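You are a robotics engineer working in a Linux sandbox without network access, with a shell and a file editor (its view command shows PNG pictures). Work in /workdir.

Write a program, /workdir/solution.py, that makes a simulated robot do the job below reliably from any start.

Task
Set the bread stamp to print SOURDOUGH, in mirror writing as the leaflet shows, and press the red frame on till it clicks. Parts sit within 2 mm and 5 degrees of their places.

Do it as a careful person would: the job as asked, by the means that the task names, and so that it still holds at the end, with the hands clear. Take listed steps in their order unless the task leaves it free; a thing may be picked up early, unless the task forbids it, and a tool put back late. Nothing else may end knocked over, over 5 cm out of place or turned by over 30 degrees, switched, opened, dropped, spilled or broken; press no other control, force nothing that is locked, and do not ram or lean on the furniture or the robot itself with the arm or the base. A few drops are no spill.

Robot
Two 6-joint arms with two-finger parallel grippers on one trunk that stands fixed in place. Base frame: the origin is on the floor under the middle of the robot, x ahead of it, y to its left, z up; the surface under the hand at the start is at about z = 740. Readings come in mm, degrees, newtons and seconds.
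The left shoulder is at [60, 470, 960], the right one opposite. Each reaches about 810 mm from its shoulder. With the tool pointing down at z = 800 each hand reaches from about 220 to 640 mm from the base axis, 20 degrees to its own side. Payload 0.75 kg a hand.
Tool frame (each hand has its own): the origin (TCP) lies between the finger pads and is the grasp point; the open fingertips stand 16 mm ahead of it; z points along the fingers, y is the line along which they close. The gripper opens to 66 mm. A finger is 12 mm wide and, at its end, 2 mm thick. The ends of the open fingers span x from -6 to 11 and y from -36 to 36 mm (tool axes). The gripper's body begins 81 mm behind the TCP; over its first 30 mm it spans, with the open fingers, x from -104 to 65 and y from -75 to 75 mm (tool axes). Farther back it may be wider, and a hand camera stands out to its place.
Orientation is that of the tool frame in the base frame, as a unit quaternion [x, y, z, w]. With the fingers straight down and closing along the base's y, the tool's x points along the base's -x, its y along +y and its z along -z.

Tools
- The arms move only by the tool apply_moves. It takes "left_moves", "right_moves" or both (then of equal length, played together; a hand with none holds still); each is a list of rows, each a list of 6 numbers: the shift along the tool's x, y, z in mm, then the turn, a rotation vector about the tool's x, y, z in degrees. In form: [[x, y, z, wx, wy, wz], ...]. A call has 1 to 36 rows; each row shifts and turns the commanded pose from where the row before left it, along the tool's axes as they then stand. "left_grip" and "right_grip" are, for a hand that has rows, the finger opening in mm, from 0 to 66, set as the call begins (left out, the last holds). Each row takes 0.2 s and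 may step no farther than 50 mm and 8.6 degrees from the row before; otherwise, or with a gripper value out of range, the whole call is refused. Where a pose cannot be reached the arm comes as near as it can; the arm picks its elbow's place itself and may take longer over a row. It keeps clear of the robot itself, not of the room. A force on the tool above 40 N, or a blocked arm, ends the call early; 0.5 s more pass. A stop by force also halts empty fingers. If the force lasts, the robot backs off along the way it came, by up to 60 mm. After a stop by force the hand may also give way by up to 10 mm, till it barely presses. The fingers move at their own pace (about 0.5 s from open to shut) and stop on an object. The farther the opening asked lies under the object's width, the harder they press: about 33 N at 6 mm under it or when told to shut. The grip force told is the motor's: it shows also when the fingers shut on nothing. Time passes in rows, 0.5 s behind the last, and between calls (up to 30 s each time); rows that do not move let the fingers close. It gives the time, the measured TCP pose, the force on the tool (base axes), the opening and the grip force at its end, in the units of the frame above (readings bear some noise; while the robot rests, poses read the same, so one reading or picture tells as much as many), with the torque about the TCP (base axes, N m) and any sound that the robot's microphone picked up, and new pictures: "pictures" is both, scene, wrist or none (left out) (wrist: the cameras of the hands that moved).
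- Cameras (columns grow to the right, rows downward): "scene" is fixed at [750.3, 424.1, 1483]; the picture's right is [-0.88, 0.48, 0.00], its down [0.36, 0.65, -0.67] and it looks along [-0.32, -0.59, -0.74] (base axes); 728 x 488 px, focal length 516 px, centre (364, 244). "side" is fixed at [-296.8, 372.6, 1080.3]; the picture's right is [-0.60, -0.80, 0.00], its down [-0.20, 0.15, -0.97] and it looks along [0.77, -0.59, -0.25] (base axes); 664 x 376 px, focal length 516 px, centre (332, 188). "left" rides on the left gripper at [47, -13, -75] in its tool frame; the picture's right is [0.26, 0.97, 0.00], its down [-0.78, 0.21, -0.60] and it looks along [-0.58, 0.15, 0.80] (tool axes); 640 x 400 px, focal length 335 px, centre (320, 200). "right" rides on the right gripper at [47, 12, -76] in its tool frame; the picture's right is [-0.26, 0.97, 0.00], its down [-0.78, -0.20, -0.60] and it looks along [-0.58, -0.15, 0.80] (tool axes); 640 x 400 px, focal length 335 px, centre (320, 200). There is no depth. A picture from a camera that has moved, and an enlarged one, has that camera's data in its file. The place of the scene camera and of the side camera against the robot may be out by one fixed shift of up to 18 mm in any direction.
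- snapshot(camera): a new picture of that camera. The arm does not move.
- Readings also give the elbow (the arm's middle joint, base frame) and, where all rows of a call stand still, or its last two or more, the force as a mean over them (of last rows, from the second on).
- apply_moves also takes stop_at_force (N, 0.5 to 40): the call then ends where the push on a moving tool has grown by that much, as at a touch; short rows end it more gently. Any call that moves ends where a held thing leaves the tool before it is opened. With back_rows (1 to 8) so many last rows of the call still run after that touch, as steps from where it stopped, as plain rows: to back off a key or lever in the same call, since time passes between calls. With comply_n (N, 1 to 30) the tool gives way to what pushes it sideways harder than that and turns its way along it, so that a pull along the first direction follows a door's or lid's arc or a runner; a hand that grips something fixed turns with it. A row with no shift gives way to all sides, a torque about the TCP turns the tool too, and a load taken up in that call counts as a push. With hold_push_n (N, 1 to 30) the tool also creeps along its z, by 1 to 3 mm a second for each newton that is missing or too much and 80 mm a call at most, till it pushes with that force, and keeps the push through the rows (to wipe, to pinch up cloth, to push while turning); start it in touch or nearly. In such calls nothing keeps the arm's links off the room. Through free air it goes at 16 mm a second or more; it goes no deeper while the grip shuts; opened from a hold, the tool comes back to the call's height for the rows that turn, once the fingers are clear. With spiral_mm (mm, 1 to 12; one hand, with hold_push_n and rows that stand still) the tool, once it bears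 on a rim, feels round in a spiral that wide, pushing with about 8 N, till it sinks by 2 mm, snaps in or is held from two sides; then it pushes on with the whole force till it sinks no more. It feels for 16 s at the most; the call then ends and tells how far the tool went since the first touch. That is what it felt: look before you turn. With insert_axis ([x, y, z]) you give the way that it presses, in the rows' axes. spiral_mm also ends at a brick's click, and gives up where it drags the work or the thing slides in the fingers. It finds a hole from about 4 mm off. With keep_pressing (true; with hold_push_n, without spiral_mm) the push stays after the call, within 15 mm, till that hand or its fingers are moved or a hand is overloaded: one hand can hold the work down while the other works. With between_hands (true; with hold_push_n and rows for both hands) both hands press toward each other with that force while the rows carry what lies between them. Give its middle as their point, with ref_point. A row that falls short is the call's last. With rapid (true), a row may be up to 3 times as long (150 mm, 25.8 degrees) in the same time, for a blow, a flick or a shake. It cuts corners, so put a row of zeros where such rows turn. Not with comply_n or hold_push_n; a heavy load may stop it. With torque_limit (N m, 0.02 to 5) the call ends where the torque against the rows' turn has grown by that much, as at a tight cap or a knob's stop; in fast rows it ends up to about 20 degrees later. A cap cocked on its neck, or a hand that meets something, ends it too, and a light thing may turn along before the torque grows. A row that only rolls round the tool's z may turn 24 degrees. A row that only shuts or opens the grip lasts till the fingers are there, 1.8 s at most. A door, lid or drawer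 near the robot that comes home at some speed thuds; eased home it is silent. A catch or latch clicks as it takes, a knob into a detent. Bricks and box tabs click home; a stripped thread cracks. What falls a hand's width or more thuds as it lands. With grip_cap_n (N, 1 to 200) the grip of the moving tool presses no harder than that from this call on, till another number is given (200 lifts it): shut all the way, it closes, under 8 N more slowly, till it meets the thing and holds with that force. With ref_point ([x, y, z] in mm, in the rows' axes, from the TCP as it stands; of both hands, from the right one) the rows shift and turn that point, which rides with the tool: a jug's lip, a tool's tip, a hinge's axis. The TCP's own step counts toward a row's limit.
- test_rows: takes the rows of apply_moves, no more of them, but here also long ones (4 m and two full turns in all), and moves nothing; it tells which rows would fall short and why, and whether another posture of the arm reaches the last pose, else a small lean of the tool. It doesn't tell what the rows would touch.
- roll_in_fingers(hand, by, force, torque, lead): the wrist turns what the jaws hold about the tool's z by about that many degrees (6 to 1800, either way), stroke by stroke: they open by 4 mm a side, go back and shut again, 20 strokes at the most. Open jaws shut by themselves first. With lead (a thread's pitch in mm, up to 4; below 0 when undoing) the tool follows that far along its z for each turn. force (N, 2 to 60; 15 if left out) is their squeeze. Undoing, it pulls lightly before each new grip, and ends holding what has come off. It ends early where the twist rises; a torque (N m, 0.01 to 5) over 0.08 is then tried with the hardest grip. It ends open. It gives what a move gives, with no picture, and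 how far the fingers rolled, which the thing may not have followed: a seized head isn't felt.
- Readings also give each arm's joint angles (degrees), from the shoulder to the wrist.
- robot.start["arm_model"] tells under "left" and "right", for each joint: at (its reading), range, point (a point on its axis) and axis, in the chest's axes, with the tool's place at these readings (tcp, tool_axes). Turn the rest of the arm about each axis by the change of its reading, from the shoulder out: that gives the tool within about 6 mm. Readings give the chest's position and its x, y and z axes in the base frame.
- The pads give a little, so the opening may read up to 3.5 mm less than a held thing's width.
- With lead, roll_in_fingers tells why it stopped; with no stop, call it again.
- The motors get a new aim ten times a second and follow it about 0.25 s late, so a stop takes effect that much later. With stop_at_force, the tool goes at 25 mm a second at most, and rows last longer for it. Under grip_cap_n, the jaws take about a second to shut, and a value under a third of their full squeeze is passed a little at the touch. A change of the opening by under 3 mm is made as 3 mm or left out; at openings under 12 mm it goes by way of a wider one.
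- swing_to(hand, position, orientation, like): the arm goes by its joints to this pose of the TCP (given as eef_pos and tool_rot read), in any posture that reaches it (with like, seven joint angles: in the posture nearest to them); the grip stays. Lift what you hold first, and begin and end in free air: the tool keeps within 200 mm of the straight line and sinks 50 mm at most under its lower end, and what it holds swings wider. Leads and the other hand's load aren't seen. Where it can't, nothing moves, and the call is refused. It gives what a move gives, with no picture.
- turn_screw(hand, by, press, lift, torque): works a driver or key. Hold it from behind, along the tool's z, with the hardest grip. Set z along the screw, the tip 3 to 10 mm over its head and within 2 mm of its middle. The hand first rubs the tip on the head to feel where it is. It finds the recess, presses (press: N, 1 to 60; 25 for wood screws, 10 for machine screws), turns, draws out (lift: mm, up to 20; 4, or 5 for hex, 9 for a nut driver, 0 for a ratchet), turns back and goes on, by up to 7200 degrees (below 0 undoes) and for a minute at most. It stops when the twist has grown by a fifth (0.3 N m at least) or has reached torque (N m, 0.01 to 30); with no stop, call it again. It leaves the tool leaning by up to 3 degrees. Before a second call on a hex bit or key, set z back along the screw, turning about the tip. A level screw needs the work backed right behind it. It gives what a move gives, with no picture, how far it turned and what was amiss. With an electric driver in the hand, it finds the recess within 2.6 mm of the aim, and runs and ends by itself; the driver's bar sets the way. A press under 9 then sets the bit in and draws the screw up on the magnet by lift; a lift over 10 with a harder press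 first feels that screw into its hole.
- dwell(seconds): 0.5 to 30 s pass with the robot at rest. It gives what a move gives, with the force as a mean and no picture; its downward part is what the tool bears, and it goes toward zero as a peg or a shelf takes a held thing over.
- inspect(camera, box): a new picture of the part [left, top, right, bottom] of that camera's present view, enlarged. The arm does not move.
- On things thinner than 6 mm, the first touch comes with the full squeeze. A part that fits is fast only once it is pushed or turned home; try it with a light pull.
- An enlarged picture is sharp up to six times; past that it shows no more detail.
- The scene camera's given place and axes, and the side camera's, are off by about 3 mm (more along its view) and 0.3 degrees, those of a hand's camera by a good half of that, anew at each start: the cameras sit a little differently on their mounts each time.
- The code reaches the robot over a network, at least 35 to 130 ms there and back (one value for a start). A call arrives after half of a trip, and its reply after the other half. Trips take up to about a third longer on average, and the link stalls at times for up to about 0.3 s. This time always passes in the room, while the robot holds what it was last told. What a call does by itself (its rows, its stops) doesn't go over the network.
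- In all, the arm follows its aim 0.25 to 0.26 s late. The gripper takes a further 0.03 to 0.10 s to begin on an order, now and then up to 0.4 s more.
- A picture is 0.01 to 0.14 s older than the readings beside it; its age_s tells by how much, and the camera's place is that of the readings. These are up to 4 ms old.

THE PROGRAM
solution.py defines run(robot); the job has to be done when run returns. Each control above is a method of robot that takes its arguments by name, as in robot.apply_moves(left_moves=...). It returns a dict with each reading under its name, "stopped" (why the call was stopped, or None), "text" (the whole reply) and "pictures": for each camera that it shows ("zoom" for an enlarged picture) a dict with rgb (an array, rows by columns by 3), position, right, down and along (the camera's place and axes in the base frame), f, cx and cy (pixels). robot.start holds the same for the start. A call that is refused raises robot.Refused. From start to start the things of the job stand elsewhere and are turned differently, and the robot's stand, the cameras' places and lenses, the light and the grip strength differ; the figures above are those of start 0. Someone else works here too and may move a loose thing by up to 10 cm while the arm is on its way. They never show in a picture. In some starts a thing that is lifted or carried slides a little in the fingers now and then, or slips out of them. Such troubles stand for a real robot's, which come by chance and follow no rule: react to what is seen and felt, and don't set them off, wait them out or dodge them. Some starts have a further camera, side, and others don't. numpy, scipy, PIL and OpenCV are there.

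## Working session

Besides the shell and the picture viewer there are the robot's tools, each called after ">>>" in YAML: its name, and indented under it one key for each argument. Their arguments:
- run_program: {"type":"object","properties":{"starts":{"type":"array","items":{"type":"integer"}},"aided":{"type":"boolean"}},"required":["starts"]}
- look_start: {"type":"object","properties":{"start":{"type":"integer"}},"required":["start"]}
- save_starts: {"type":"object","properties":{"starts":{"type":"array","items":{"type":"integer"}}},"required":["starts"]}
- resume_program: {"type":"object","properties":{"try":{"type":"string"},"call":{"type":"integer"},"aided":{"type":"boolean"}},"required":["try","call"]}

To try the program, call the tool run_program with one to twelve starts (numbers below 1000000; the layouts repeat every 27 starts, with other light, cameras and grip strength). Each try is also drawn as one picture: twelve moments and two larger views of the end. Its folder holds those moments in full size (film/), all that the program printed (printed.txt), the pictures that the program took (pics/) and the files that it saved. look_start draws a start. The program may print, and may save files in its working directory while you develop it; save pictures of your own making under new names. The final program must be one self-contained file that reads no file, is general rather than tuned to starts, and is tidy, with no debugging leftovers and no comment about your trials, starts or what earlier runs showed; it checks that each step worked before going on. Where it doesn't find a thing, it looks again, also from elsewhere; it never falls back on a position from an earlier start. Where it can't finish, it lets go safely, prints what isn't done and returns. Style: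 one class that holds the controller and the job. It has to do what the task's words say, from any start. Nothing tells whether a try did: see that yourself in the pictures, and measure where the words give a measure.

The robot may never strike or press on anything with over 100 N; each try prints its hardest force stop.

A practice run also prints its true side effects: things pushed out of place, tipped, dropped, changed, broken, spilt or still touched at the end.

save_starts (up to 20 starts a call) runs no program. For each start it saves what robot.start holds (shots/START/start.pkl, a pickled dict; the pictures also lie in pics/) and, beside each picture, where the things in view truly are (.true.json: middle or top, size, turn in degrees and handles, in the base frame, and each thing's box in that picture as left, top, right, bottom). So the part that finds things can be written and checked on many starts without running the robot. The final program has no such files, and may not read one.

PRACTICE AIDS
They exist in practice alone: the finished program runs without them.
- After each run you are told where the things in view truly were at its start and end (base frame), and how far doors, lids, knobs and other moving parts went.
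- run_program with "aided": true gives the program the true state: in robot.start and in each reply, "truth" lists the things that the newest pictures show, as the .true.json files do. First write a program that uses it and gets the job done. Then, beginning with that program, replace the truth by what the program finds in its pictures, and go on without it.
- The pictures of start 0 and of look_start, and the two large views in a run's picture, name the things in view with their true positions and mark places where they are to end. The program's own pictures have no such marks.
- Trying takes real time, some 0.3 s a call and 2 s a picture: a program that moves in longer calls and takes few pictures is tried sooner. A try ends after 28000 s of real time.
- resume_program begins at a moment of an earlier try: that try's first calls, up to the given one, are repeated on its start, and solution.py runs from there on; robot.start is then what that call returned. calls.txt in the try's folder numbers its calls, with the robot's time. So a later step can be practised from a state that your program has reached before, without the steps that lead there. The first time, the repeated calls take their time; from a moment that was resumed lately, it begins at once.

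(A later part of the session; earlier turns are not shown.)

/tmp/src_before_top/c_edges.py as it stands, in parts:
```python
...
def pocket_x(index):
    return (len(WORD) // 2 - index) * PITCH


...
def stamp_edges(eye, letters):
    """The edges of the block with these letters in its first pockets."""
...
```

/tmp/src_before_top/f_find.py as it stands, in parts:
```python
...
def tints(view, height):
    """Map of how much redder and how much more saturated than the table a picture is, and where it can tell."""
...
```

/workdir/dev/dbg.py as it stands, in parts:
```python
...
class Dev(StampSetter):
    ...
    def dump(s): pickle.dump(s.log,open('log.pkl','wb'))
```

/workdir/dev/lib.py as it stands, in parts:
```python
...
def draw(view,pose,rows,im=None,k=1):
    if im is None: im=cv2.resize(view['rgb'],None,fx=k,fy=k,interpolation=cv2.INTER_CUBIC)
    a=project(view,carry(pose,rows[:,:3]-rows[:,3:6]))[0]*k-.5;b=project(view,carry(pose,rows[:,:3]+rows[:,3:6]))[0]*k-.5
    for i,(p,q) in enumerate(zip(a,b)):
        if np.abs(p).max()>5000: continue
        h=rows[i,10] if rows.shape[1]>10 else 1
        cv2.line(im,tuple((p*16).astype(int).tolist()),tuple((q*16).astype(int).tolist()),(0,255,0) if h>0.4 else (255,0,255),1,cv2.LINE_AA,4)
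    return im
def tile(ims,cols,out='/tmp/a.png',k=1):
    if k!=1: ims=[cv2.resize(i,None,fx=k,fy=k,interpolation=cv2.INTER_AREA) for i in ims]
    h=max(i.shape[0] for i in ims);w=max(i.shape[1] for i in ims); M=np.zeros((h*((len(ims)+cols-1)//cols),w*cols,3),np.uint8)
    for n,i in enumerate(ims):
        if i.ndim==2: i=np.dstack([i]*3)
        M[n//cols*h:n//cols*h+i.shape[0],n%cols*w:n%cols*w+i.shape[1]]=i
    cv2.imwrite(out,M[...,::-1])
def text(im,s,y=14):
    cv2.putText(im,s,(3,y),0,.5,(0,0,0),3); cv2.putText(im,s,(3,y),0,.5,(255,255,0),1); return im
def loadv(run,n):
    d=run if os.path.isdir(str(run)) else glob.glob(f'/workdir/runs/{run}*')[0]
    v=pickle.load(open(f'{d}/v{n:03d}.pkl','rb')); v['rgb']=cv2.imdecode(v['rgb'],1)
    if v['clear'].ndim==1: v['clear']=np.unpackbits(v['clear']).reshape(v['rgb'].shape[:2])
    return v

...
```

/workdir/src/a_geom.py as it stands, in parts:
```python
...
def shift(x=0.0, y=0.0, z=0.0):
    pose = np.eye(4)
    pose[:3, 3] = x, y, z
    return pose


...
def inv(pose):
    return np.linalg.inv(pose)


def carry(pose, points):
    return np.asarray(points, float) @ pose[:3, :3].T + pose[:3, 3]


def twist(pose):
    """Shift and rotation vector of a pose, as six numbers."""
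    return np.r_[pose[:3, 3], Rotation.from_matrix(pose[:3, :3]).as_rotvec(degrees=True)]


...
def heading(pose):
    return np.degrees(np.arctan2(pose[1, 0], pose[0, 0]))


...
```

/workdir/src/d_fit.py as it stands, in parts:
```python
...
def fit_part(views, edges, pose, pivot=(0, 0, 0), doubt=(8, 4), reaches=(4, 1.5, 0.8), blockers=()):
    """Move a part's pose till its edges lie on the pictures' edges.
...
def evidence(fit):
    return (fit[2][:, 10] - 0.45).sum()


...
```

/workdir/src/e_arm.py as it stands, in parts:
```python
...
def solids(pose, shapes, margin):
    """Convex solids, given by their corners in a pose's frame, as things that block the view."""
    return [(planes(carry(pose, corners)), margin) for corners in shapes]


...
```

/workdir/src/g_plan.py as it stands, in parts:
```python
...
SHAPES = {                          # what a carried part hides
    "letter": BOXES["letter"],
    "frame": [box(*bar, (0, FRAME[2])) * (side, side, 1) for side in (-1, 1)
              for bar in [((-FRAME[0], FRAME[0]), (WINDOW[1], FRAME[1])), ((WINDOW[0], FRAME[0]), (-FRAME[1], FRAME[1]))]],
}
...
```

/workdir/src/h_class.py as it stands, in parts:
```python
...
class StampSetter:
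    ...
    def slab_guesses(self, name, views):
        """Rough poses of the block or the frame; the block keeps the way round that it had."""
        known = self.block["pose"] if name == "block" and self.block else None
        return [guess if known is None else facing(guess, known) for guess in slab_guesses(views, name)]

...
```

View /tmp/a.png

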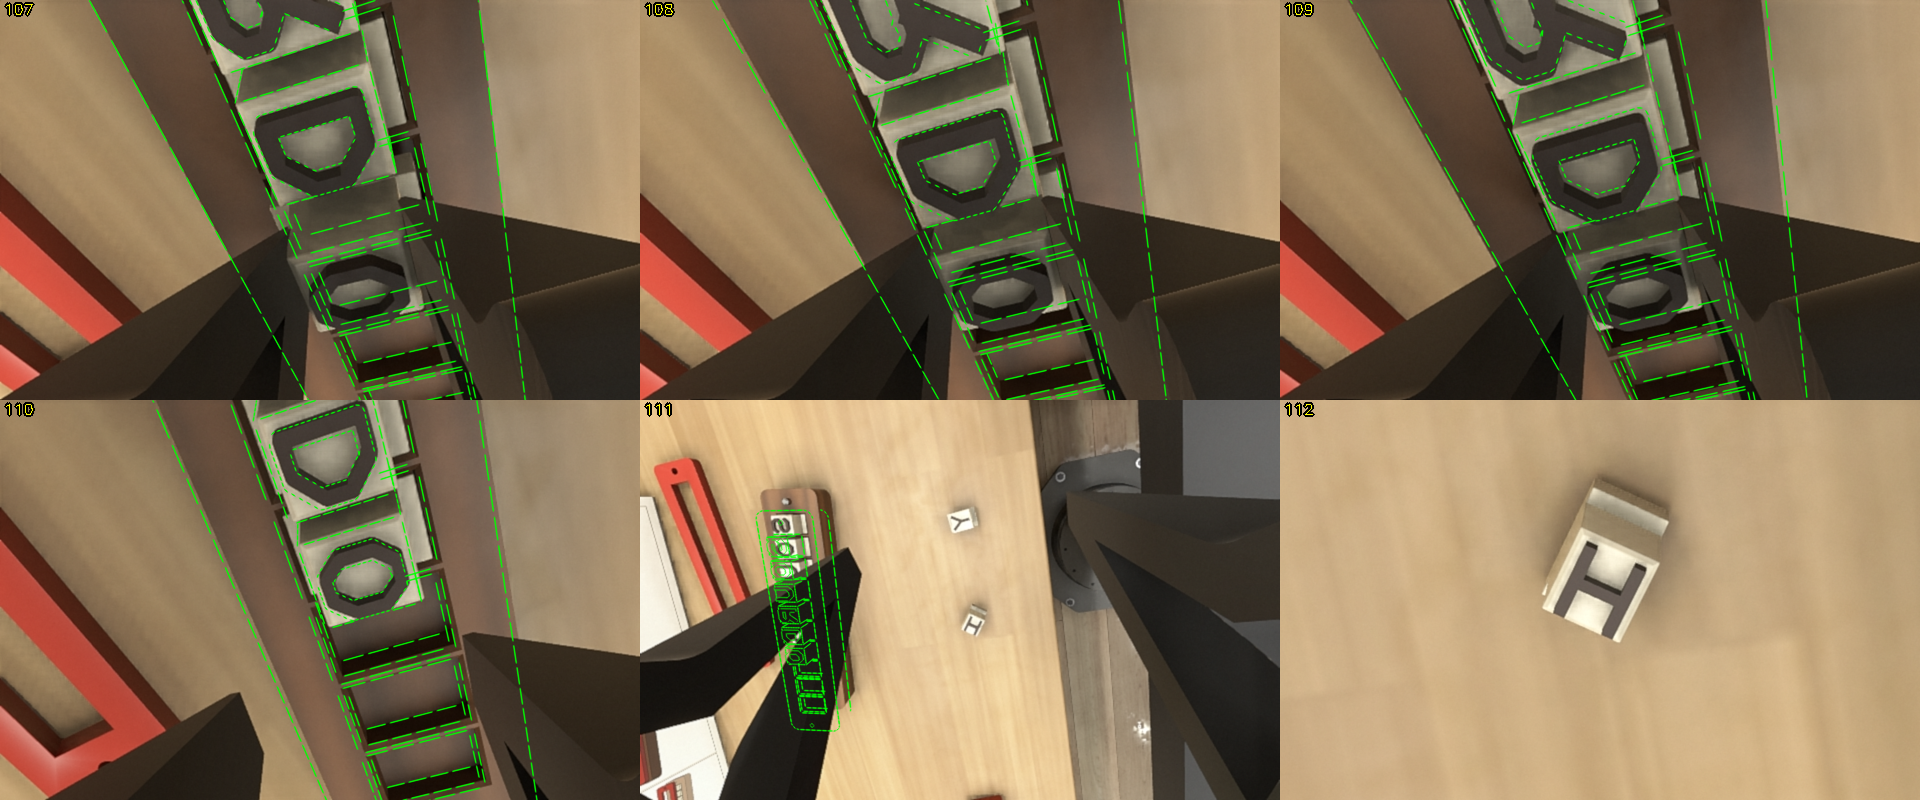

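```bash
cd /workdir && python3 - <<'E'
exec(open('/workdir/dev/lib.py').read())
ims=[];k=0
for n in range(113,200):
    v=loadv('022_start10',n)
    if v['load'] and v['f']<400:
        im=v['rgb'].copy()
        if k==0: e=stamp_edges(carry(inv(v['block']['pose']),v['position']),v['seated']); draw(v,v['block']['pose'],e,im)
        ims.append(text(im,str(n))); print(n,v['tool'][:3,3],twist(v['tool']@inv(v['read']))[3:],(v['tool']-v['read'])[2,3],[(g[:2,3],heading(g)) for g in slab_guesses([v],'block')]); k+=1
        if k in (1,2,3):
            r,s,sh=tints(v,28); ims.append(cv2.resize(np.uint8(np.clip(r*500+100,0,255)*sh),(640,332),interpolation=0))
        if k==6: break
tile(ims,3)
E
```

```text
134 [425.2  -65.2  853.03] [-5.59 -0.76  0.27] -4.970531341747119 []
135 [ 365.   -159.4   975.83] [-5.59 -0.76  0.27] -4.970531341747119 []
139 [ 366.6  -160.    978.76] [-4.52 -4.84  0.06] -7.535541608089716 []
140 [ 493.7  -242.1   982.66] [-4.52 -4.84  0.06] -7.535541608089716 []
142 [ 560.6  -239.3   977.13] [-5.31 -4.43  0.11] 1.5285548420025634 []
144 [492.6  -80.7  978.26] [-6.62 -2.98  0.23] -4.343125631975113 []
```

View /tmp/a.png

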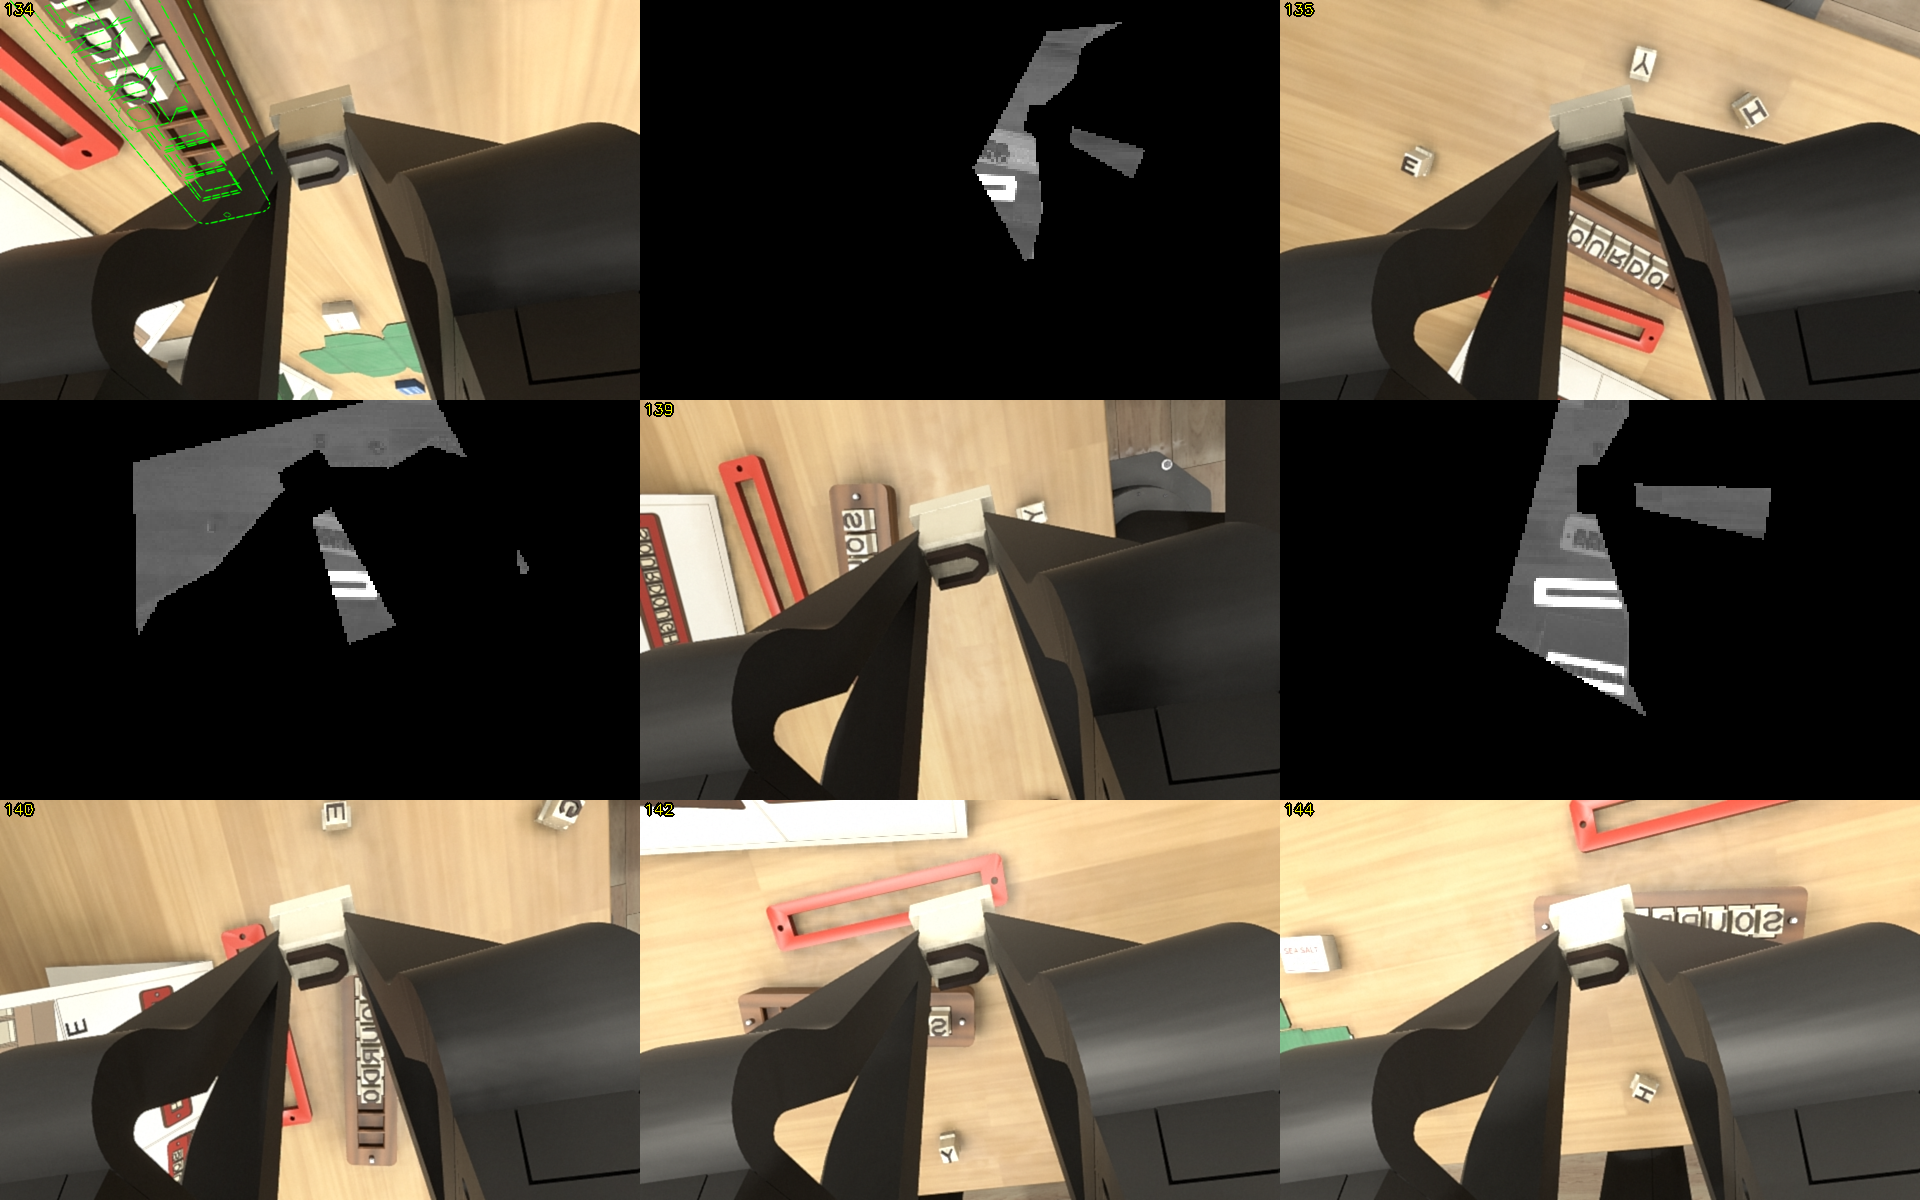

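```bash
cd /workdir && cat > dev/t10.py <<'E'
exec(open('/workdir/dev/lib.py').read())
def DEBUG(*a): pass
import re
def cases():
    out=[]
    for d in sorted(glob.glob('runs/02[1-9]*')):
        L=open(d+'/printed.txt').read().split('\n')
        for i,l in enumerate(L):
            if 'pitch [' in l and (m:=re.match(r'\s+v(\d+) block',L[i+1])):
                n=int(m[1]); v=loadv(d,n); w=loadv(d,n+1)
                if not v['load'] or not w['block']: continue
                # the levelled pose in the next view's terms; undo the change of correction
                v['blk']=solids(v['tool']@v['load']['grip'],SHAPES['frame' if v['load']['name']=='frame' else 'letter'],1.5)
                tip_w=w['tool'][:3,:3]@w['read'][:3,:3].T; rise=(w['tool']-w['read'])[2,3]
                t=v['read'].copy(); t[:3,:3]=tip_w@t[:3,:3]; t[2,3]+=rise
                v['true']=v['tool']@inv(t)@w['block']['pose']; v['run']=d[5:]
                v['pivot']=(0 if v['load']['name']=='frame' else pocket_x(len(v['seated'])),0,0)
                out.append(v)
    return out
if __name__=='__main__':
    C=cases(); pickle.dump(C,open('/tmp/cases.pkl','wb')); print(len(C))
    E=np.array([twist(inv(c['block']['pose']@shift(*c['pivot']))@c['true']@shift(*c['pivot'])) for c in C]); print(np.abs(E).mean(0),np.abs(E).max(0))
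    v=loadv('022_start10',134); blk=solids(v['tool']@v['load']['grip'],SHAPES['letter'],1.5); e=lambda eye: stamp_edges(eye,v['seated']); ims=[]
    for y in (0,-14,14,7,-7):
      for x in (0,10):
        f=fit_part([v],e,v['block']['pose']@shift(x,y),(-42,0,0),(12,4),(11,4,1.5,.8),blk); print(x,y,round(f[1],2),round(evidence(f)),twist(inv(v['block']['pose']@shift(-42))@f[0]@shift(-42)))
        ims.append(draw(v,f[0],f[2])[:250,:320])
    tile(ims,5,k=1.2)
E
python3 dev/t10.py
```

```text
96
[3.95 2.6  2.14 0.85 0.89 0.54] [16.62 11.52  8.88  4.84  2.36  4.74]
0 0 0.39 -22 [ -1.72 -11.59   8.3   -9.6   -0.35   0.26]
10 0 0.81 118 [10.24 -4.62 -4.49 -3.7  -2.27 -0.97]
0 -14 0.39 -22 [ -1.7  -11.63   8.36  -9.64  -0.35   0.26]
10 -14 0.81 118 [10.25 -4.64 -4.46 -3.71 -2.29 -0.98]
0 14 0.17 -111 [-1.78  3.12  7.19 -1.21 -2.55 -0.96]
10 14 0.25 -70 [10.58  8.64 -4.87 -2.06 -2.7  -0.72]
0 7 0.8 119 [10.15 -4.23 -4.79 -3.77 -2.22 -1.28]
10 7 0.26 -68 [10.21  8.88 -5.81 -2.86 -2.43 -0.38]
0 -7 0.34 -40 [-5.36 -5.63 -3.2  -3.59  0.56  0.75]
10 -7 0.81 118 [10.25 -4.63 -4.48 -3.71 -2.28 -0.97]
```

View /tmp/a.png

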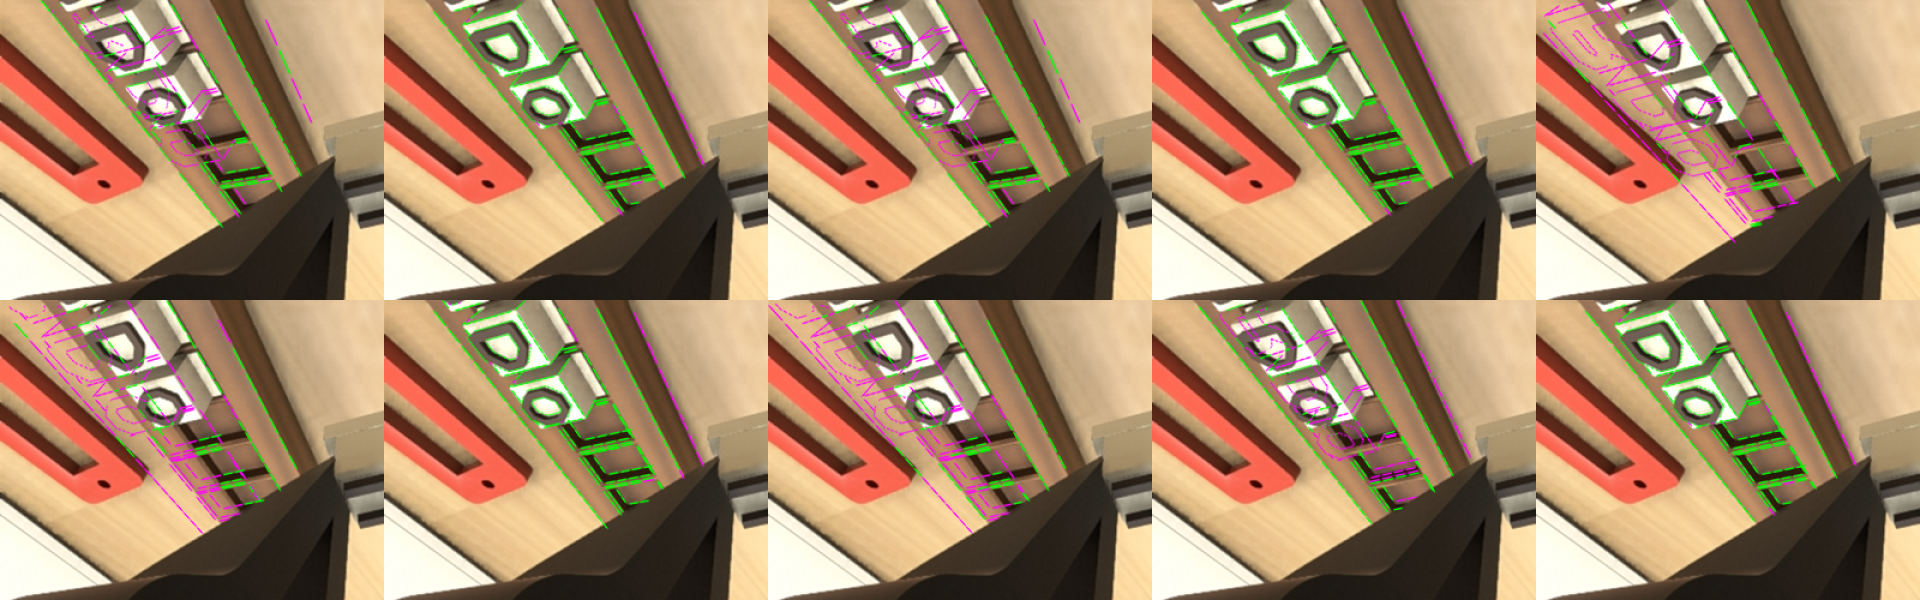

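```bash
cd /workdir; ls; wc -l src/*.py; cat dev/mk.sh
```

```text
dev
pics
runs
shots
solution.py
src
start0
   82 src/a_geom.py
   50 src/b_parts.py
  223 src/c_edges.py
  140 src/d_fit.py
   90 src/e_arm.py
  157 src/f_find.py
   99 src/g_plan.py
  675 src/h_class.py
 1516 total
cd /workdir; cat src/*.py dev/dbg.py dev/$1.py > solution.py; python3 -c "import solution"
```

```bash
cd /workdir; cat src/a_geom.py src/b_parts.py src/c_edges.py src/d_fit.py
```

```text
import itertools
import re

import cv2
import numpy as np
from scipy import ndimage
from scipy.spatial import ConvexHull
from scipy.spatial.transform import Rotation


# ---------------------------------------------------------------- poses (4 x 4, mm and degrees)

def shift(x=0.0, y=0.0, z=0.0):
    pose = np.eye(4)
    pose[:3, 3] = x, y, z
    return pose


def turn(x=0.0, y=0.0, z=0.0):
    """The turn by a rotation vector."""
    pose = np.eye(4)
    pose[:3, :3] = Rotation.from_rotvec([x, y, z], degrees=True).as_matrix()
    return pose


def inv(pose):
    return np.linalg.inv(pose)


def carry(pose, points):
    return np.asarray(points, float) @ pose[:3, :3].T + pose[:3, 3]


def twist(pose):
    """Shift and rotation vector of a pose, as six numbers."""
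    return np.r_[pose[:3, 3], Rotation.from_matrix(pose[:3, :3]).as_rotvec(degrees=True)]


def untwist(six):
    return shift(*six[:3]) @ turn(*six[3:])


def heading(pose):
    return np.degrees(np.arctan2(pose[1, 0], pose[0, 0]))


def lean(pose):
    return np.degrees(np.arccos(np.clip(pose[2, 2], -1, 1)))


def facing(pose, other):
    """A pose, or the same after half a turn if that is nearer to another's heading."""
    return pose if pose[:3, 0] @ other[:3, 0] >= 0 else pose @ turn(z=180)


def wrap(angle, period=360.0):
    return (angle + period / 2) % period - period / 2


def norm(vectors):
    return np.linalg.norm(vectors, axis=-1)


def box(x, y, z):
    """Corners of the box with these (low, high) extents."""
    return np.array(list(itertools.product(x, y, z)), float)


def planes(corners):
    """Face planes of the convex solid round some corners."""
    return np.unique(ConvexHull(corners).equations.round(6), axis=0)


def hidden(points, eye, solid, margin=0.0):
    """Which points a convex solid, grown by a margin, hides from the eye."""
    near = points @ solid[:, :3].T + solid[:, 3] - margin
    far = solid[:, :3] @ eye + solid[:, 3] - margin
    cut = near / np.where(np.abs(near - far) < 1e-9, 1e-9, near - far)
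    enter = np.where((near > 0) & (far <= 0), cut, 0.0).max(axis=1)
    leave = np.where((near <= 0) & (far > 0), cut, 1.0).min(axis=1)
    return (enter < leave) & ~((near > 0) & (far > 0)).any(axis=1)


# ---------------------------------------------------------------- the parts (mm)

WORD = "SOURDOUGH"
TABLE_Z = 740.0

# A letter: origin under the middle of its foot, y toward the top of the glyph.
FOOT = (8.5, 13.0, 7.5)             # half length, half width, height
BODY = (8.5, 9.5, 23.5)
BEVEL = 0.8
GLYPH_TOP = 26.5
STROKE = 2.4
GLYPHS = {                          # middle lines of the mirrored strokes
    "S": [[(-5.1, 4.2), (-2.6, 6.6), (2.6, 6.6), (5.1, 4.2), (5.1, 2.2), (2.6, 0.3), (-2.6, -0.3), (-5.1, -2.2),
           (-5.1, -4.2), (-2.6, -6.6), (2.6, -6.6), (5.1, -4.2)]],
    "O": [[(2.0, 6.6), (5.1, 3.3), (5.1, -3.3), (2.0, -6.6), (-2.0, -6.6), (-5.1, -3.3), (-5.1, 3.3), (-2.0, 6.6),
           (2.0, 6.6)]],
    "U": [[(5.1, 6.6), (5.1, -3.3), (2.0, -6.6), (-2.0, -6.6), (-5.1, -3.3), (-5.1, 6.6)]],
    "R": [[(5.1, -6.6), (5.1, 6.6), (-2.6, 6.6), (-5.1, 4.6), (-5.1, 1.8), (-2.6, -0.2), (5.1, -0.2)],
          [(-0.5, -0.2), (-5.1, -6.6)]],
    "D": [[(5.1, 6.6), (-1.0, 6.6), (-5.1, 2.6), (-5.1, -2.6), (-1.0, -6.6), (5.1, -6.6), (5.1, 6.6)]],
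    "G": [[(-5.1, 4.0), (-2.0, 6.6), (2.0, 6.6), (5.1, 3.3), (5.1, -3.3), (2.0, -6.6), (-2.6, -6.6), (-5.1, -4.0),
           (-5.1, -0.6), (-0.5, -0.6)]],
    "H": [[(5.1, 6.6), (5.1, -6.6)], [(-5.1, 6.6), (-5.1, -6.6)], [(-5.1, 0.0), (5.1, 0.0)]],
    "E": [[(-5.1, 6.6), (5.1, 6.6), (5.1, -6.6), (-5.1, -6.6)], [(5.1, 0.0), (-3.0, 0.0)]],
    "Y": [[(5.1, 6.6), (0.0, 0.0), (-5.1, 6.6)], [(0.0, 0.0), (0.0, -6.6)]],
}
SYMMETRIC = "SOH"                   # the same after half a turn

# The stamp block: origin in the middle of its top face, x toward the word's first letter.
BLOCK = (115.0, 27.0, 30.0)
BLOCK_CORNER = 8.3
PITCH = 21.0
MOUTH = (9.93, 14.43)               # half sizes of a pocket at the top of its chamfer
CHAMFER = 1.18
POCKET_DEPTH = 7.8
PIN = (104.5, 2.9, 6.2)             # place along x, radius, height

# The frame: origin in the middle of its underside.
FRAME = (113.5, 22.0, 9.6)
FRAME_CORNER = 6.2
WINDOW = (94.0, 10.3)
WINDOW_CHAMFER = 1.2
HOLE = 3.2
STAMP_HEIGHT = BLOCK[2] - POCKET_DEPTH + GLYPH_TOP


def flat(pose, height=0.0):
    """The level pose at a height above the table that is nearest to a pose."""
    return shift(pose[0, 3], pose[1, 3], TABLE_Z + height) @ turn(z=heading(pose))

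# ---------------------------------------------------------------- edges that the parts show

# An edge sample is a row: its middle (3), half its run (3), a way across it (3), and the change
# of colour expected along that way.
ANY, DARKER, MOSTLY_DARKER, LESS_RED = range(4)
UP = np.array([0.0, 0.0, 1.0])


def edge(start, end, across, kind, piece=4.0):
    start, end = np.array(start, float), np.array(end, float)
    count = max(1, round(norm(end - start) / piece))
    run = (end - start) / count
    rows = np.empty((count, 10))
    rows[:, :3] = start + (np.arange(count)[:, None] + 0.5) * run
    rows[:, 3:] = np.r_[0.4 * run, across, kind]
    return rows


def rim(half_x, half_y, corner=0.0, trim=0.0):
    """The sides of a level, rounded rectangle, each as (start, end, outward normal)."""
    sides = []
    for quarter in range(4):
        long, wide = (half_x, half_y) if quarter % 2 == 0 else (half_y, half_x)
        spin = turn(z=90 * quarter)[:3, :3]
        ends = [(long, -wide + corner + trim, 0), (long, wide - corner - trim, 0)]
        sides.append((spin @ ends[0], spin @ ends[1], spin[:, 0]))
        for angle in np.radians([15, 45, 75]) if corner else ():
            out = np.array([np.cos(angle), np.sin(angle), 0])
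            middle = np.array([long - corner, wide - corner, 0]) + corner * out
            along = 0.15 * corner * np.cross(UP, out)
            sides.append((spin @ (middle - along), spin @ (middle + along), spin @ out))
    return sides


def ring(centre, radius, kind, inward=False):
    rows = []
    for angle in np.radians(np.arange(0, 360, 45)):
        out = np.array([np.cos(angle), np.sin(angle), 0])
        rows.append(np.r_[centre + radius * out, 0.15 * radius * np.cross(UP, out), -out if inward else out, kind])
    return np.array(rows)


def glyph_mask(letter, scale, half=10.0):
    """The glyph as a picture, with rows along y and columns along x."""
    size = round(2 * half * scale)
    mask = np.zeros((size, size), np.uint8)

    def fixed(points):
        return np.round(((np.array(points) + half) * scale - 0.5) * 16).astype(np.int32)

    radius = STROKE / 2 - 0.5 / scale
    for line in map(np.array, GLYPHS[letter]):
        is_open = (line[0] != line[-1]).any()
        for k, (start, end) in enumerate(zip(line, line[1:])):
            along = (end - start) / norm(end - start) * radius
            side = np.array([-along[1], along[0]])
            cv2.circle(mask, tuple(map(int, fixed(end))), round(radius * scale * 16), 1, -1, shift=4)
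            start = start - along * (is_open and k == 0)
            end = end + along * (is_open and k == len(line) - 2)
            cv2.fillConvexPoly(mask, fixed([start + side, end + side, end - side, start - side]), 1, shift=4)
    return mask


def glyph_outline(letter, scale=40):
    """Signed distance from the glyph, with points on its outline and their outward normals."""
    mask = glyph_mask(letter, scale)
    field = ndimage.distance_transform_edt(1 - mask) - ndimage.distance_transform_edt(mask)
    field = ndimage.gaussian_filter(field / scale, 3)
    slope = np.stack(np.gradient(field)[::-1], -1) * scale
    pixels = np.vstack([c[::scale, 0] for c in cv2.findContours(mask, cv2.RETR_LIST, cv2.CHAIN_APPROX_NONE)[0]])
    normals = slope[pixels[:, 1], pixels[:, 0]]
    straight = norm(normals) > 0.97
    normals = normals[straight] / norm(normals[straight])[:, None]
    points = (pixels[straight] + 0.5) / scale - 10 - normals * field[pixels[straight, 1], pixels[straight, 0], None]
    return field, points, normals


OUTLINES = {letter: glyph_outline(letter) for letter in GLYPHS}
FOOT_BOX = box((-FOOT[0], FOOT[0]), (-FOOT[1], FOOT[1]), (0, FOOT[2]))
BODY_BOX = box((-BODY[0], BODY[0]), (-BODY[1], BODY[1]), (0, BODY[2] - BEVEL))
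GLYPH_BOX = box((-6.3, 6.3), (-7.8, 7.8), (0, GLYPH_TOP))
LETTER_SOLIDS = [planes(FOOT_BOX), planes(BODY_BOX)]
LETTER_HULL = planes(np.vstack([BODY_BOX, GLYPH_BOX]))


def on_glyph(letter, points, eye, heights, margin):
    """Which lines of sight through the points meet the glyph at any of these heights."""
    field = OUTLINES[letter][0]
    meets = np.zeros(len(points), bool)
    for z in heights:
        xy = points[:, :2] + (eye[:2] - points[:, :2]) * ((z - points[:, 2]) / (eye[2] - points[:, 2]))[:, None]
        cell = np.clip(((xy + 10) * len(field) / 20).astype(int), 0, len(field) - 1)
        meets |= field[cell[:, 1], cell[:, 0]] < margin
    return meets


def letter_edges(letter, eye):
    """The edges of a letter (of a blank one for None) that can be seen from the eye."""
    rows = []
    shoulder = BODY[2] - BEVEL
    for start, end, out in rim(*BODY[:2], trim=1.0):
        rows.append(edge(start + UP * shoulder, end + UP * shoulder, out, ANY, 2.5))
    for start, end, out in rim(*FOOT[:2], trim=0.5):
        if out @ (eye - start) > 0 or eye[2] < 0:
            rows.append(edge(start, end, out, ANY, 2.5))
        if abs(out[1]) > 0.5:
            rows.append(edge(start + UP * FOOT[2], end + UP * FOOT[2], out, ANY, 2.5))
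    for sx, sy in itertools.product((-1, 1), repeat=2):
        rows.append(edge((sx * BODY[0], sy * BODY[1], FOOT[2]), (sx * BODY[0], sy * BODY[1], shoulder), UP, ANY, 2.5))
        rows.append(edge((sx * FOOT[0], sy * FOOT[1], 0), (sx * FOOT[0], sy * FOOT[1], FOOT[2]), UP, ANY, 2.5))
        rows.append(edge((sx * FOOT[0], sy * BODY[1], FOOT[2]), (sx * FOOT[0], sy * FOOT[1], FOOT[2]), UP, ANY))
    rows = np.vstack(rows)
    for solid in LETTER_SOLIDS:
        rows = rows[~hidden(rows[:, :3], eye, solid, -0.05)]
    if letter is None or eye[2] < GLYPH_TOP + 15:
        return rows
    levels = np.linspace(BODY[2], GLYPH_TOP, 7)
    rows = rows[~on_glyph(letter, rows[:, :3], eye, levels, 0.4)]
    _, points, normals = OUTLINES[letter]
    facing = ((eye[:2] - points) * normals).sum(1) > 0
    middle = np.c_[points, np.where(facing, BODY[2], GLYPH_TOP)]
    across = np.c_[-normals, np.zeros(len(points))]
    glyph = np.c_[middle, 0.3 * np.cross(UP, across), across, np.full(len(points), DARKER)]
    return np.vstack([rows, glyph[~on_glyph(letter, middle - 0.4 * across, eye, levels, 0.2)]])


def pocket_x(index):
    return (len(WORD) // 2 - index) * PITCH


def block_parts():
    """The block's edges that always show, and those that show only from the side they face."""
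    always, sided = [], []
    for start, end, out in rim(*BLOCK[:2], BLOCK_CORNER):
        always.append(edge(start, end, out, ANY, 6))
        sided.append(edge(start - UP * BLOCK[2], end - UP * BLOCK[2], out, ANY, 12))
    for index in range(len(WORD)):
        centre = np.array([pocket_x(index), 0, 0])
        for start, end, out in rim(*MOUTH, trim=1.0):
            always.append(edge(centre + start, centre + end, -out, MOSTLY_DARKER, 6))
    for side in (-1, 1):
        always.append(ring(np.array([side * PIN[0], 0, PIN[2]]), PIN[1] - 1.0, MOSTLY_DARKER))
    return np.vstack(always), np.vstack(sided)


def pocket_walls():
    """Upper and lower edges of the pockets' walls; 'across' is the way that a wall faces."""
    upper, lower = [], []
    for index in range(len(WORD)):
        centre = np.array([pocket_x(index), 0, 0])
        for start, end, out in rim(MOUTH[0] - CHAMFER, MOUTH[1] - CHAMFER, trim=1.0):
            upper.append(edge(centre + start - UP * CHAMFER, centre + end - UP * CHAMFER, -out, DARKER, 6))
            lower.append(edge(centre + start - UP * POCKET_DEPTH, centre + end - UP * POCKET_DEPTH, -out, DARKER, 6))
    return np.vstack(upper), np.vstack(lower)


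BLOCK_TOP, BLOCK_BASE = block_parts()
WALL_TOP, WALL_BASE = pocket_walls()


def facing_part(rows, eye):
    """How squarely the face under each edge looks at the eye."""
    sight = eye - rows[:, :3]
    return (sight * rows[:, 6:9]).sum(1) / norm(sight)


def block_edges(eye):
    upper, lower = WALL_TOP.copy(), WALL_BASE.copy()
    faces = facing_part(upper, eye)
    upper[faces < 0.04, 9] = ANY
    at_rim = lower[:, :3] + (eye - lower[:, :3]) * ((POCKET_DEPTH - CHAMFER) / (eye[2] + POCKET_DEPTH))
    inside = ((np.abs(at_rim[:, 0] - np.round(lower[:, 0] / PITCH) * PITCH) < MOUTH[0] - CHAMFER)
              & (np.abs(at_rim[:, 1]) < MOUTH[1] - CHAMFER))
    lower[:, 6:9] *= -1
    return np.vstack([BLOCK_TOP, BLOCK_BASE[facing_part(BLOCK_BASE, eye) > 0.05], upper[faces > -0.45],
                      lower[inside & (faces > 0.06)]])


def pocket_pose(index):
    return shift(pocket_x(index), 0, -POCKET_DEPTH)


def stamp_edges(eye, letters):
    """The edges of the block with these letters in its first pockets."""
    rows = block_edges(eye)
    filled = (rows[:, 2] < -0.1) & (rows[:, 2] > -BLOCK[2] + 1) & (rows[:, 0] > pocket_x(len(letters) - 0.5))
    rows = [rows[~filled]]
    for index, letter in enumerate(letters):
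        own = letter_edges(letter, eye - pocket_pose(index)[:3, 3])
        own[:, :3] += pocket_pose(index)[:3, 3]
        rows.append(own[own[:, 2] > 1])
    rows = np.vstack(rows)
    for index in range(len(letters)):
        local = rows[:, :3] - pocket_pose(index)[:3, 3]
        own = (np.abs(local[:, :2]) < np.add(BODY[:2], 0.1)).all(1)
        rows = rows[own | ~hidden(local, eye - pocket_pose(index)[:3, 3], LETTER_HULL, 0.2)]
    return rows


def frame_parts():
    top = [edge(start + UP * FRAME[2], end + UP * FRAME[2], out, LESS_RED, 6)
           for start, end, out in rim(*FRAME[:2], FRAME_CORNER)]
    top += [edge(start + UP * FRAME[2], end + UP * FRAME[2], -out, LESS_RED, 5)
            for start, end, out in rim(*WINDOW, trim=0.5)]
    holes = [ring(np.array([side * PIN[0], 0, FRAME[2]]), HOLE, DARKER, inward=True) for side in (-1, 1)]
    return np.vstack(top), np.vstack(holes)


FRAME_TOP, FRAME_HOLES = frame_parts()


def frame_edges(eye):
    top = FRAME_TOP.copy()
    faces = facing_part(top, eye) > 0.04
    top[faces, 9] = MOSTLY_DARKER
    base = top[faces]
    base[:, 2] = np.where((np.abs(base[:, :2]) < np.add(WINDOW, 0.1)).all(1), WINDOW_CHAMFER, 0)
    base[:, 6:9] *= -1
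    at_top = base[:, :3] + (eye - base[:, :3]) * (FRAME[2] / eye[2])
    in_window = (np.abs(base[:, :2]) < np.add(WINDOW, 0.1)).all(1)
    return np.vstack([top, FRAME_HOLES, base[~in_window | (np.abs(at_top[:, :2]) < WINDOW).all(1)]])


# ---------------------------------------------------------------- fitting a part to pictures

def project(view, points):
    """Pixels and depths of base-frame points."""
    offset = np.asarray(points, float) - view["position"]
    depth = np.maximum(offset @ view["along"], 1.0)
    pixels = np.stack([offset @ view["right"], offset @ view["down"]], -1) * (view["f"] / depth[..., None])
    return pixels + (view["cx"], view["cy"]), depth


def in_picture(view, pixels, border=0.0):
    size = np.array(view["rgb"].shape[1::-1])
    return ((pixels > border) & (pixels < size - border)).all(-1)


def colours_at(image, pixels):
    pixels = (pixels - 0.5).astype(np.float32)
    return cv2.remap(image, pixels[..., 0], pixels[..., 1], cv2.INTER_LINEAR, borderMode=cv2.BORDER_REPLICATE)


def edge_candidates(view, pose, rows, pivot, reach, blockers):
    """Search a picture across each edge sample. Gives the samples that can be seen, how a change of
    the pose moves them, and the offsets (mm) and strengths of the best colour steps near each."""
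    points = carry(pose, rows[:, :3])
    pixels, depth = project(view, points)
    seen = in_picture(view, pixels, 4) & (depth > 20)
    for solid, margin in itertools.chain(view["fingers"], blockers):
        seen &= ~hidden(points, view["position"], solid, margin)
    run = project(view, points + rows[:, 3:6] @ pose[:3, :3].T)[0] - pixels
    seen &= norm(run) > 0.2 * norm(rows[:, 3:6]) * view["f"] / depth
    if seen.sum() < 6:
        return None
    rows, points, pixels, depth, run = rows[seen], points[seen], pixels[seen], depth[seen], run[seen]
    normal = run[:, ::-1] * (1, -1) / norm(run)[:, None]
    across = project(view, points + 0.1 * rows[:, 6:9] @ pose[:3, :3].T)[0] - pixels
    normal *= np.where((normal * across).sum(1) < 0, -1, 1)[:, None]
    pixel_mm = depth / view["f"]
    stride = max(0.7, reach / np.median(pixel_mm) / 60)
    steps = np.arange(-(count := int(reach / np.median(pixel_mm) / stride) + 5), count + 1) * stride
    spots = pixels[:, None] + steps[:, None] * normal[:, None]
    image = view["rgb"].astype(np.float32)
    profile = np.mean([colours_at(image, spots + t * run[:, None]) for t in np.linspace(-1, 1, 7)], axis=0)
    level = ndimage.gaussian_filter1d(profile.mean(2), 2.5, axis=1) + 25
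    step = 4 * ndimage.gaussian_filter1d(profile, 1.3, axis=1, order=1)
    grey = step.mean(2)
    tint = step - grey[..., None] * profile / (profile.mean(2, keepdims=True) + 5)
    size = np.sqrt(grey ** 2 + 3 * (tint ** 2).sum(2))
    red = step[..., 0] - step[..., 1]
    kind = rows[:, 9, None]
    answer = np.select([kind == DARKER, kind == MOSTLY_DARKER, kind == LESS_RED],
                       [-grey, np.where(grey < 0, size, 0.3 * size), -red], size)
    left, middle, right = answer[:, :-2], answer[:, 1:-1], answer[:, 2:]
    peak = (middle > left) & (middle >= right) & (middle > 0) & in_picture(view, spots[:, 1:-1], 2)
    contrast = np.where(peak, middle / level[:, 1:-1], 0.0) ** 2
    strength = contrast / (contrast + np.where(kind == DARKER, 0.1, 0.06) ** 2)
    offset = steps[1:-1] + stride * 0.5 * (left - right) / np.minimum(left - 2 * middle + right, -1e-6)
    best = np.argsort(-contrast, axis=1)[:, :3 + int(reach)]
    pull = (normal @ [view["right"], view["down"]]
            - ((pixels - (view["cx"], view["cy"])) * normal).sum(1)[:, None] / view["f"] * view["along"])
    pull = pull @ pose[:3, :3]
    motion = np.c_[pull, np.radians(np.cross(rows[:, :3] - pivot, pull))]
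    return (rows, motion, np.take_along_axis(offset, best, 1) * pixel_mm[:, None],
            np.take_along_axis(strength, best, 1), pixel_mm)


def fit_part(views, edges, pose, pivot=(0, 0, 0), doubt=(8, 4), reaches=(4, 1.5, 0.8), blockers=()):
    """Move a part's pose till its edges lie on the pictures' edges.

    doubt is how far off the given pose may be (mm, degrees); reaches are the search widths of the
    rounds. Gives the pose, the share of the visible edge samples that were found, and those samples
    with how well each was found.
    """
    first, pivot = pose, np.array(pivot, float)
    prior = 1 / np.repeat(doubt, 3) ** 2
    chance = np.random.default_rng(0)
    for round_, reach in enumerate(reaches):
        found = [edge_candidates(view, pose, edges(carry(inv(pose), view["position"])), pivot, reach, blockers)
                 for view in views]
        found = [each for each in found if each is not None]
        if not found:
            return first, 0.0, np.zeros((0, 11))
        rows, motion, offset, strength, pixel_mm = (np.concatenate(part) for part in zip(*found))
        so_far = twist(inv(first @ shift(*pivot)) @ pose @ shift(*pivot))
        sharp = np.maximum(0.8 * pixel_mm, 0.12)
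        tries = np.zeros((40 if round_ == 0 else 8 if reach > 1 else 1, 6))
        tries[1:, :3] = chance.uniform(-0.8, 0.8, (len(tries) - 1, 3)) * reach * (1, 1, 0.3)
        tries[1:, 5] = chance.uniform(-0.5, 0.5, len(tries) - 1) * min(doubt[1], reach)
        for slack in np.geomspace(0.35 * reach, 0.1, 9):
            width = np.maximum(sharp, slack)
            miss = offset - (tries @ motion.T)[..., None]
            vote = strength * np.exp(-0.5 * (miss / width[:, None]) ** 2)
            share = vote / (vote.sum(2, keepdims=True) + 0.15) / (9 * width[:, None] ** 2)
            normal = (share.sum(2)[:, None] * motion.T) @ motion + np.diag(prior)
            wish = (share * miss).sum(2) @ motion - prior * (so_far + tries)
            tries += np.linalg.solve(normal, wish[..., None])[..., 0]
        miss = offset - (tries @ motion.T)[..., None]
        hits = (strength * np.exp(-0.5 * (miss / (sharp[:, None] + 0.05 * reach)) ** 2)).max(2)
        best = np.argmax(hits.sum(1) - 2 * ((so_far + tries) ** 2) @ prior)
        pose = pose @ shift(*pivot) @ untwist(tries[best]) @ shift(*-pivot)
    return pose, hits[best].mean(), np.c_[rows, hits[best]]


def evidence(fit):
    return (fit[2][:, 10] - 0.45).sum()


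def letter_scores(samples):
    """How well the glyph of each pocket's letter was found among the stamp's edge samples."""
    glyphs = samples[samples[:, 2] > BODY[2] - POCKET_DEPTH - 0.1]
    pockets = len(WORD) // 2 - np.round(glyphs[:, 0] / PITCH).astype(int)
    return np.bincount(pockets, glyphs[:, 10], len(WORD)) / np.maximum(np.bincount(pockets, None, len(WORD)), 8)


def locate_slab(view, edges, guess, pivot, blockers=()):
    """The pose of the block or the frame from a rough guess, or None. Since they look much the same
    all along, the fit has to beat those that lie whole pockets farther on."""
    starts = [guess @ shift(y=across) for across in (0, -14, 14)]
    best = max((fit_part([view], edges, start, pivot, (12, 4), (11, 4, 1.5, 0.8), blockers) for start in starts),
               key=evidence)
    fits = [fit_part([view], edges, best[0] @ shift(k * PITCH), pivot, (4, 1), (4, 1.5, 0.8), blockers)
            for k in range(-3, 4)]
    second, best = sorted(fits, key=evidence)[-2:]
    DEBUG("pitch", [round(evidence(fit)) for fit in fits], round(best[1], 2))
    return best[0] if best[1] > 0.5 and evidence(best) > max(10, evidence(second) + 5) else None


def moved_view(pose, view):
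    """The same picture with its camera carried by a pose."""
    axes = {name: pose[:3, :3] @ view[name] for name in ("right", "down", "along")}
    return {**view, **axes, "position": carry(pose, view["position"])}


def zoom_box(view, pixels):
    """A part of the picture that has its shape and holds these pixels."""
    size = np.array(view["rgb"].shape[1::-1])
    low, high = np.clip(pixels.min(0), 0, size), np.clip(pixels.max(0), 0, size)
    span = size * np.clip(((high - low) / size).max(), 1 / 5, 1)
    corner = np.clip((low + high - span) / 2, 0, size - span)
    return [int(value) for value in np.r_[corner, corner + span].round()]
```

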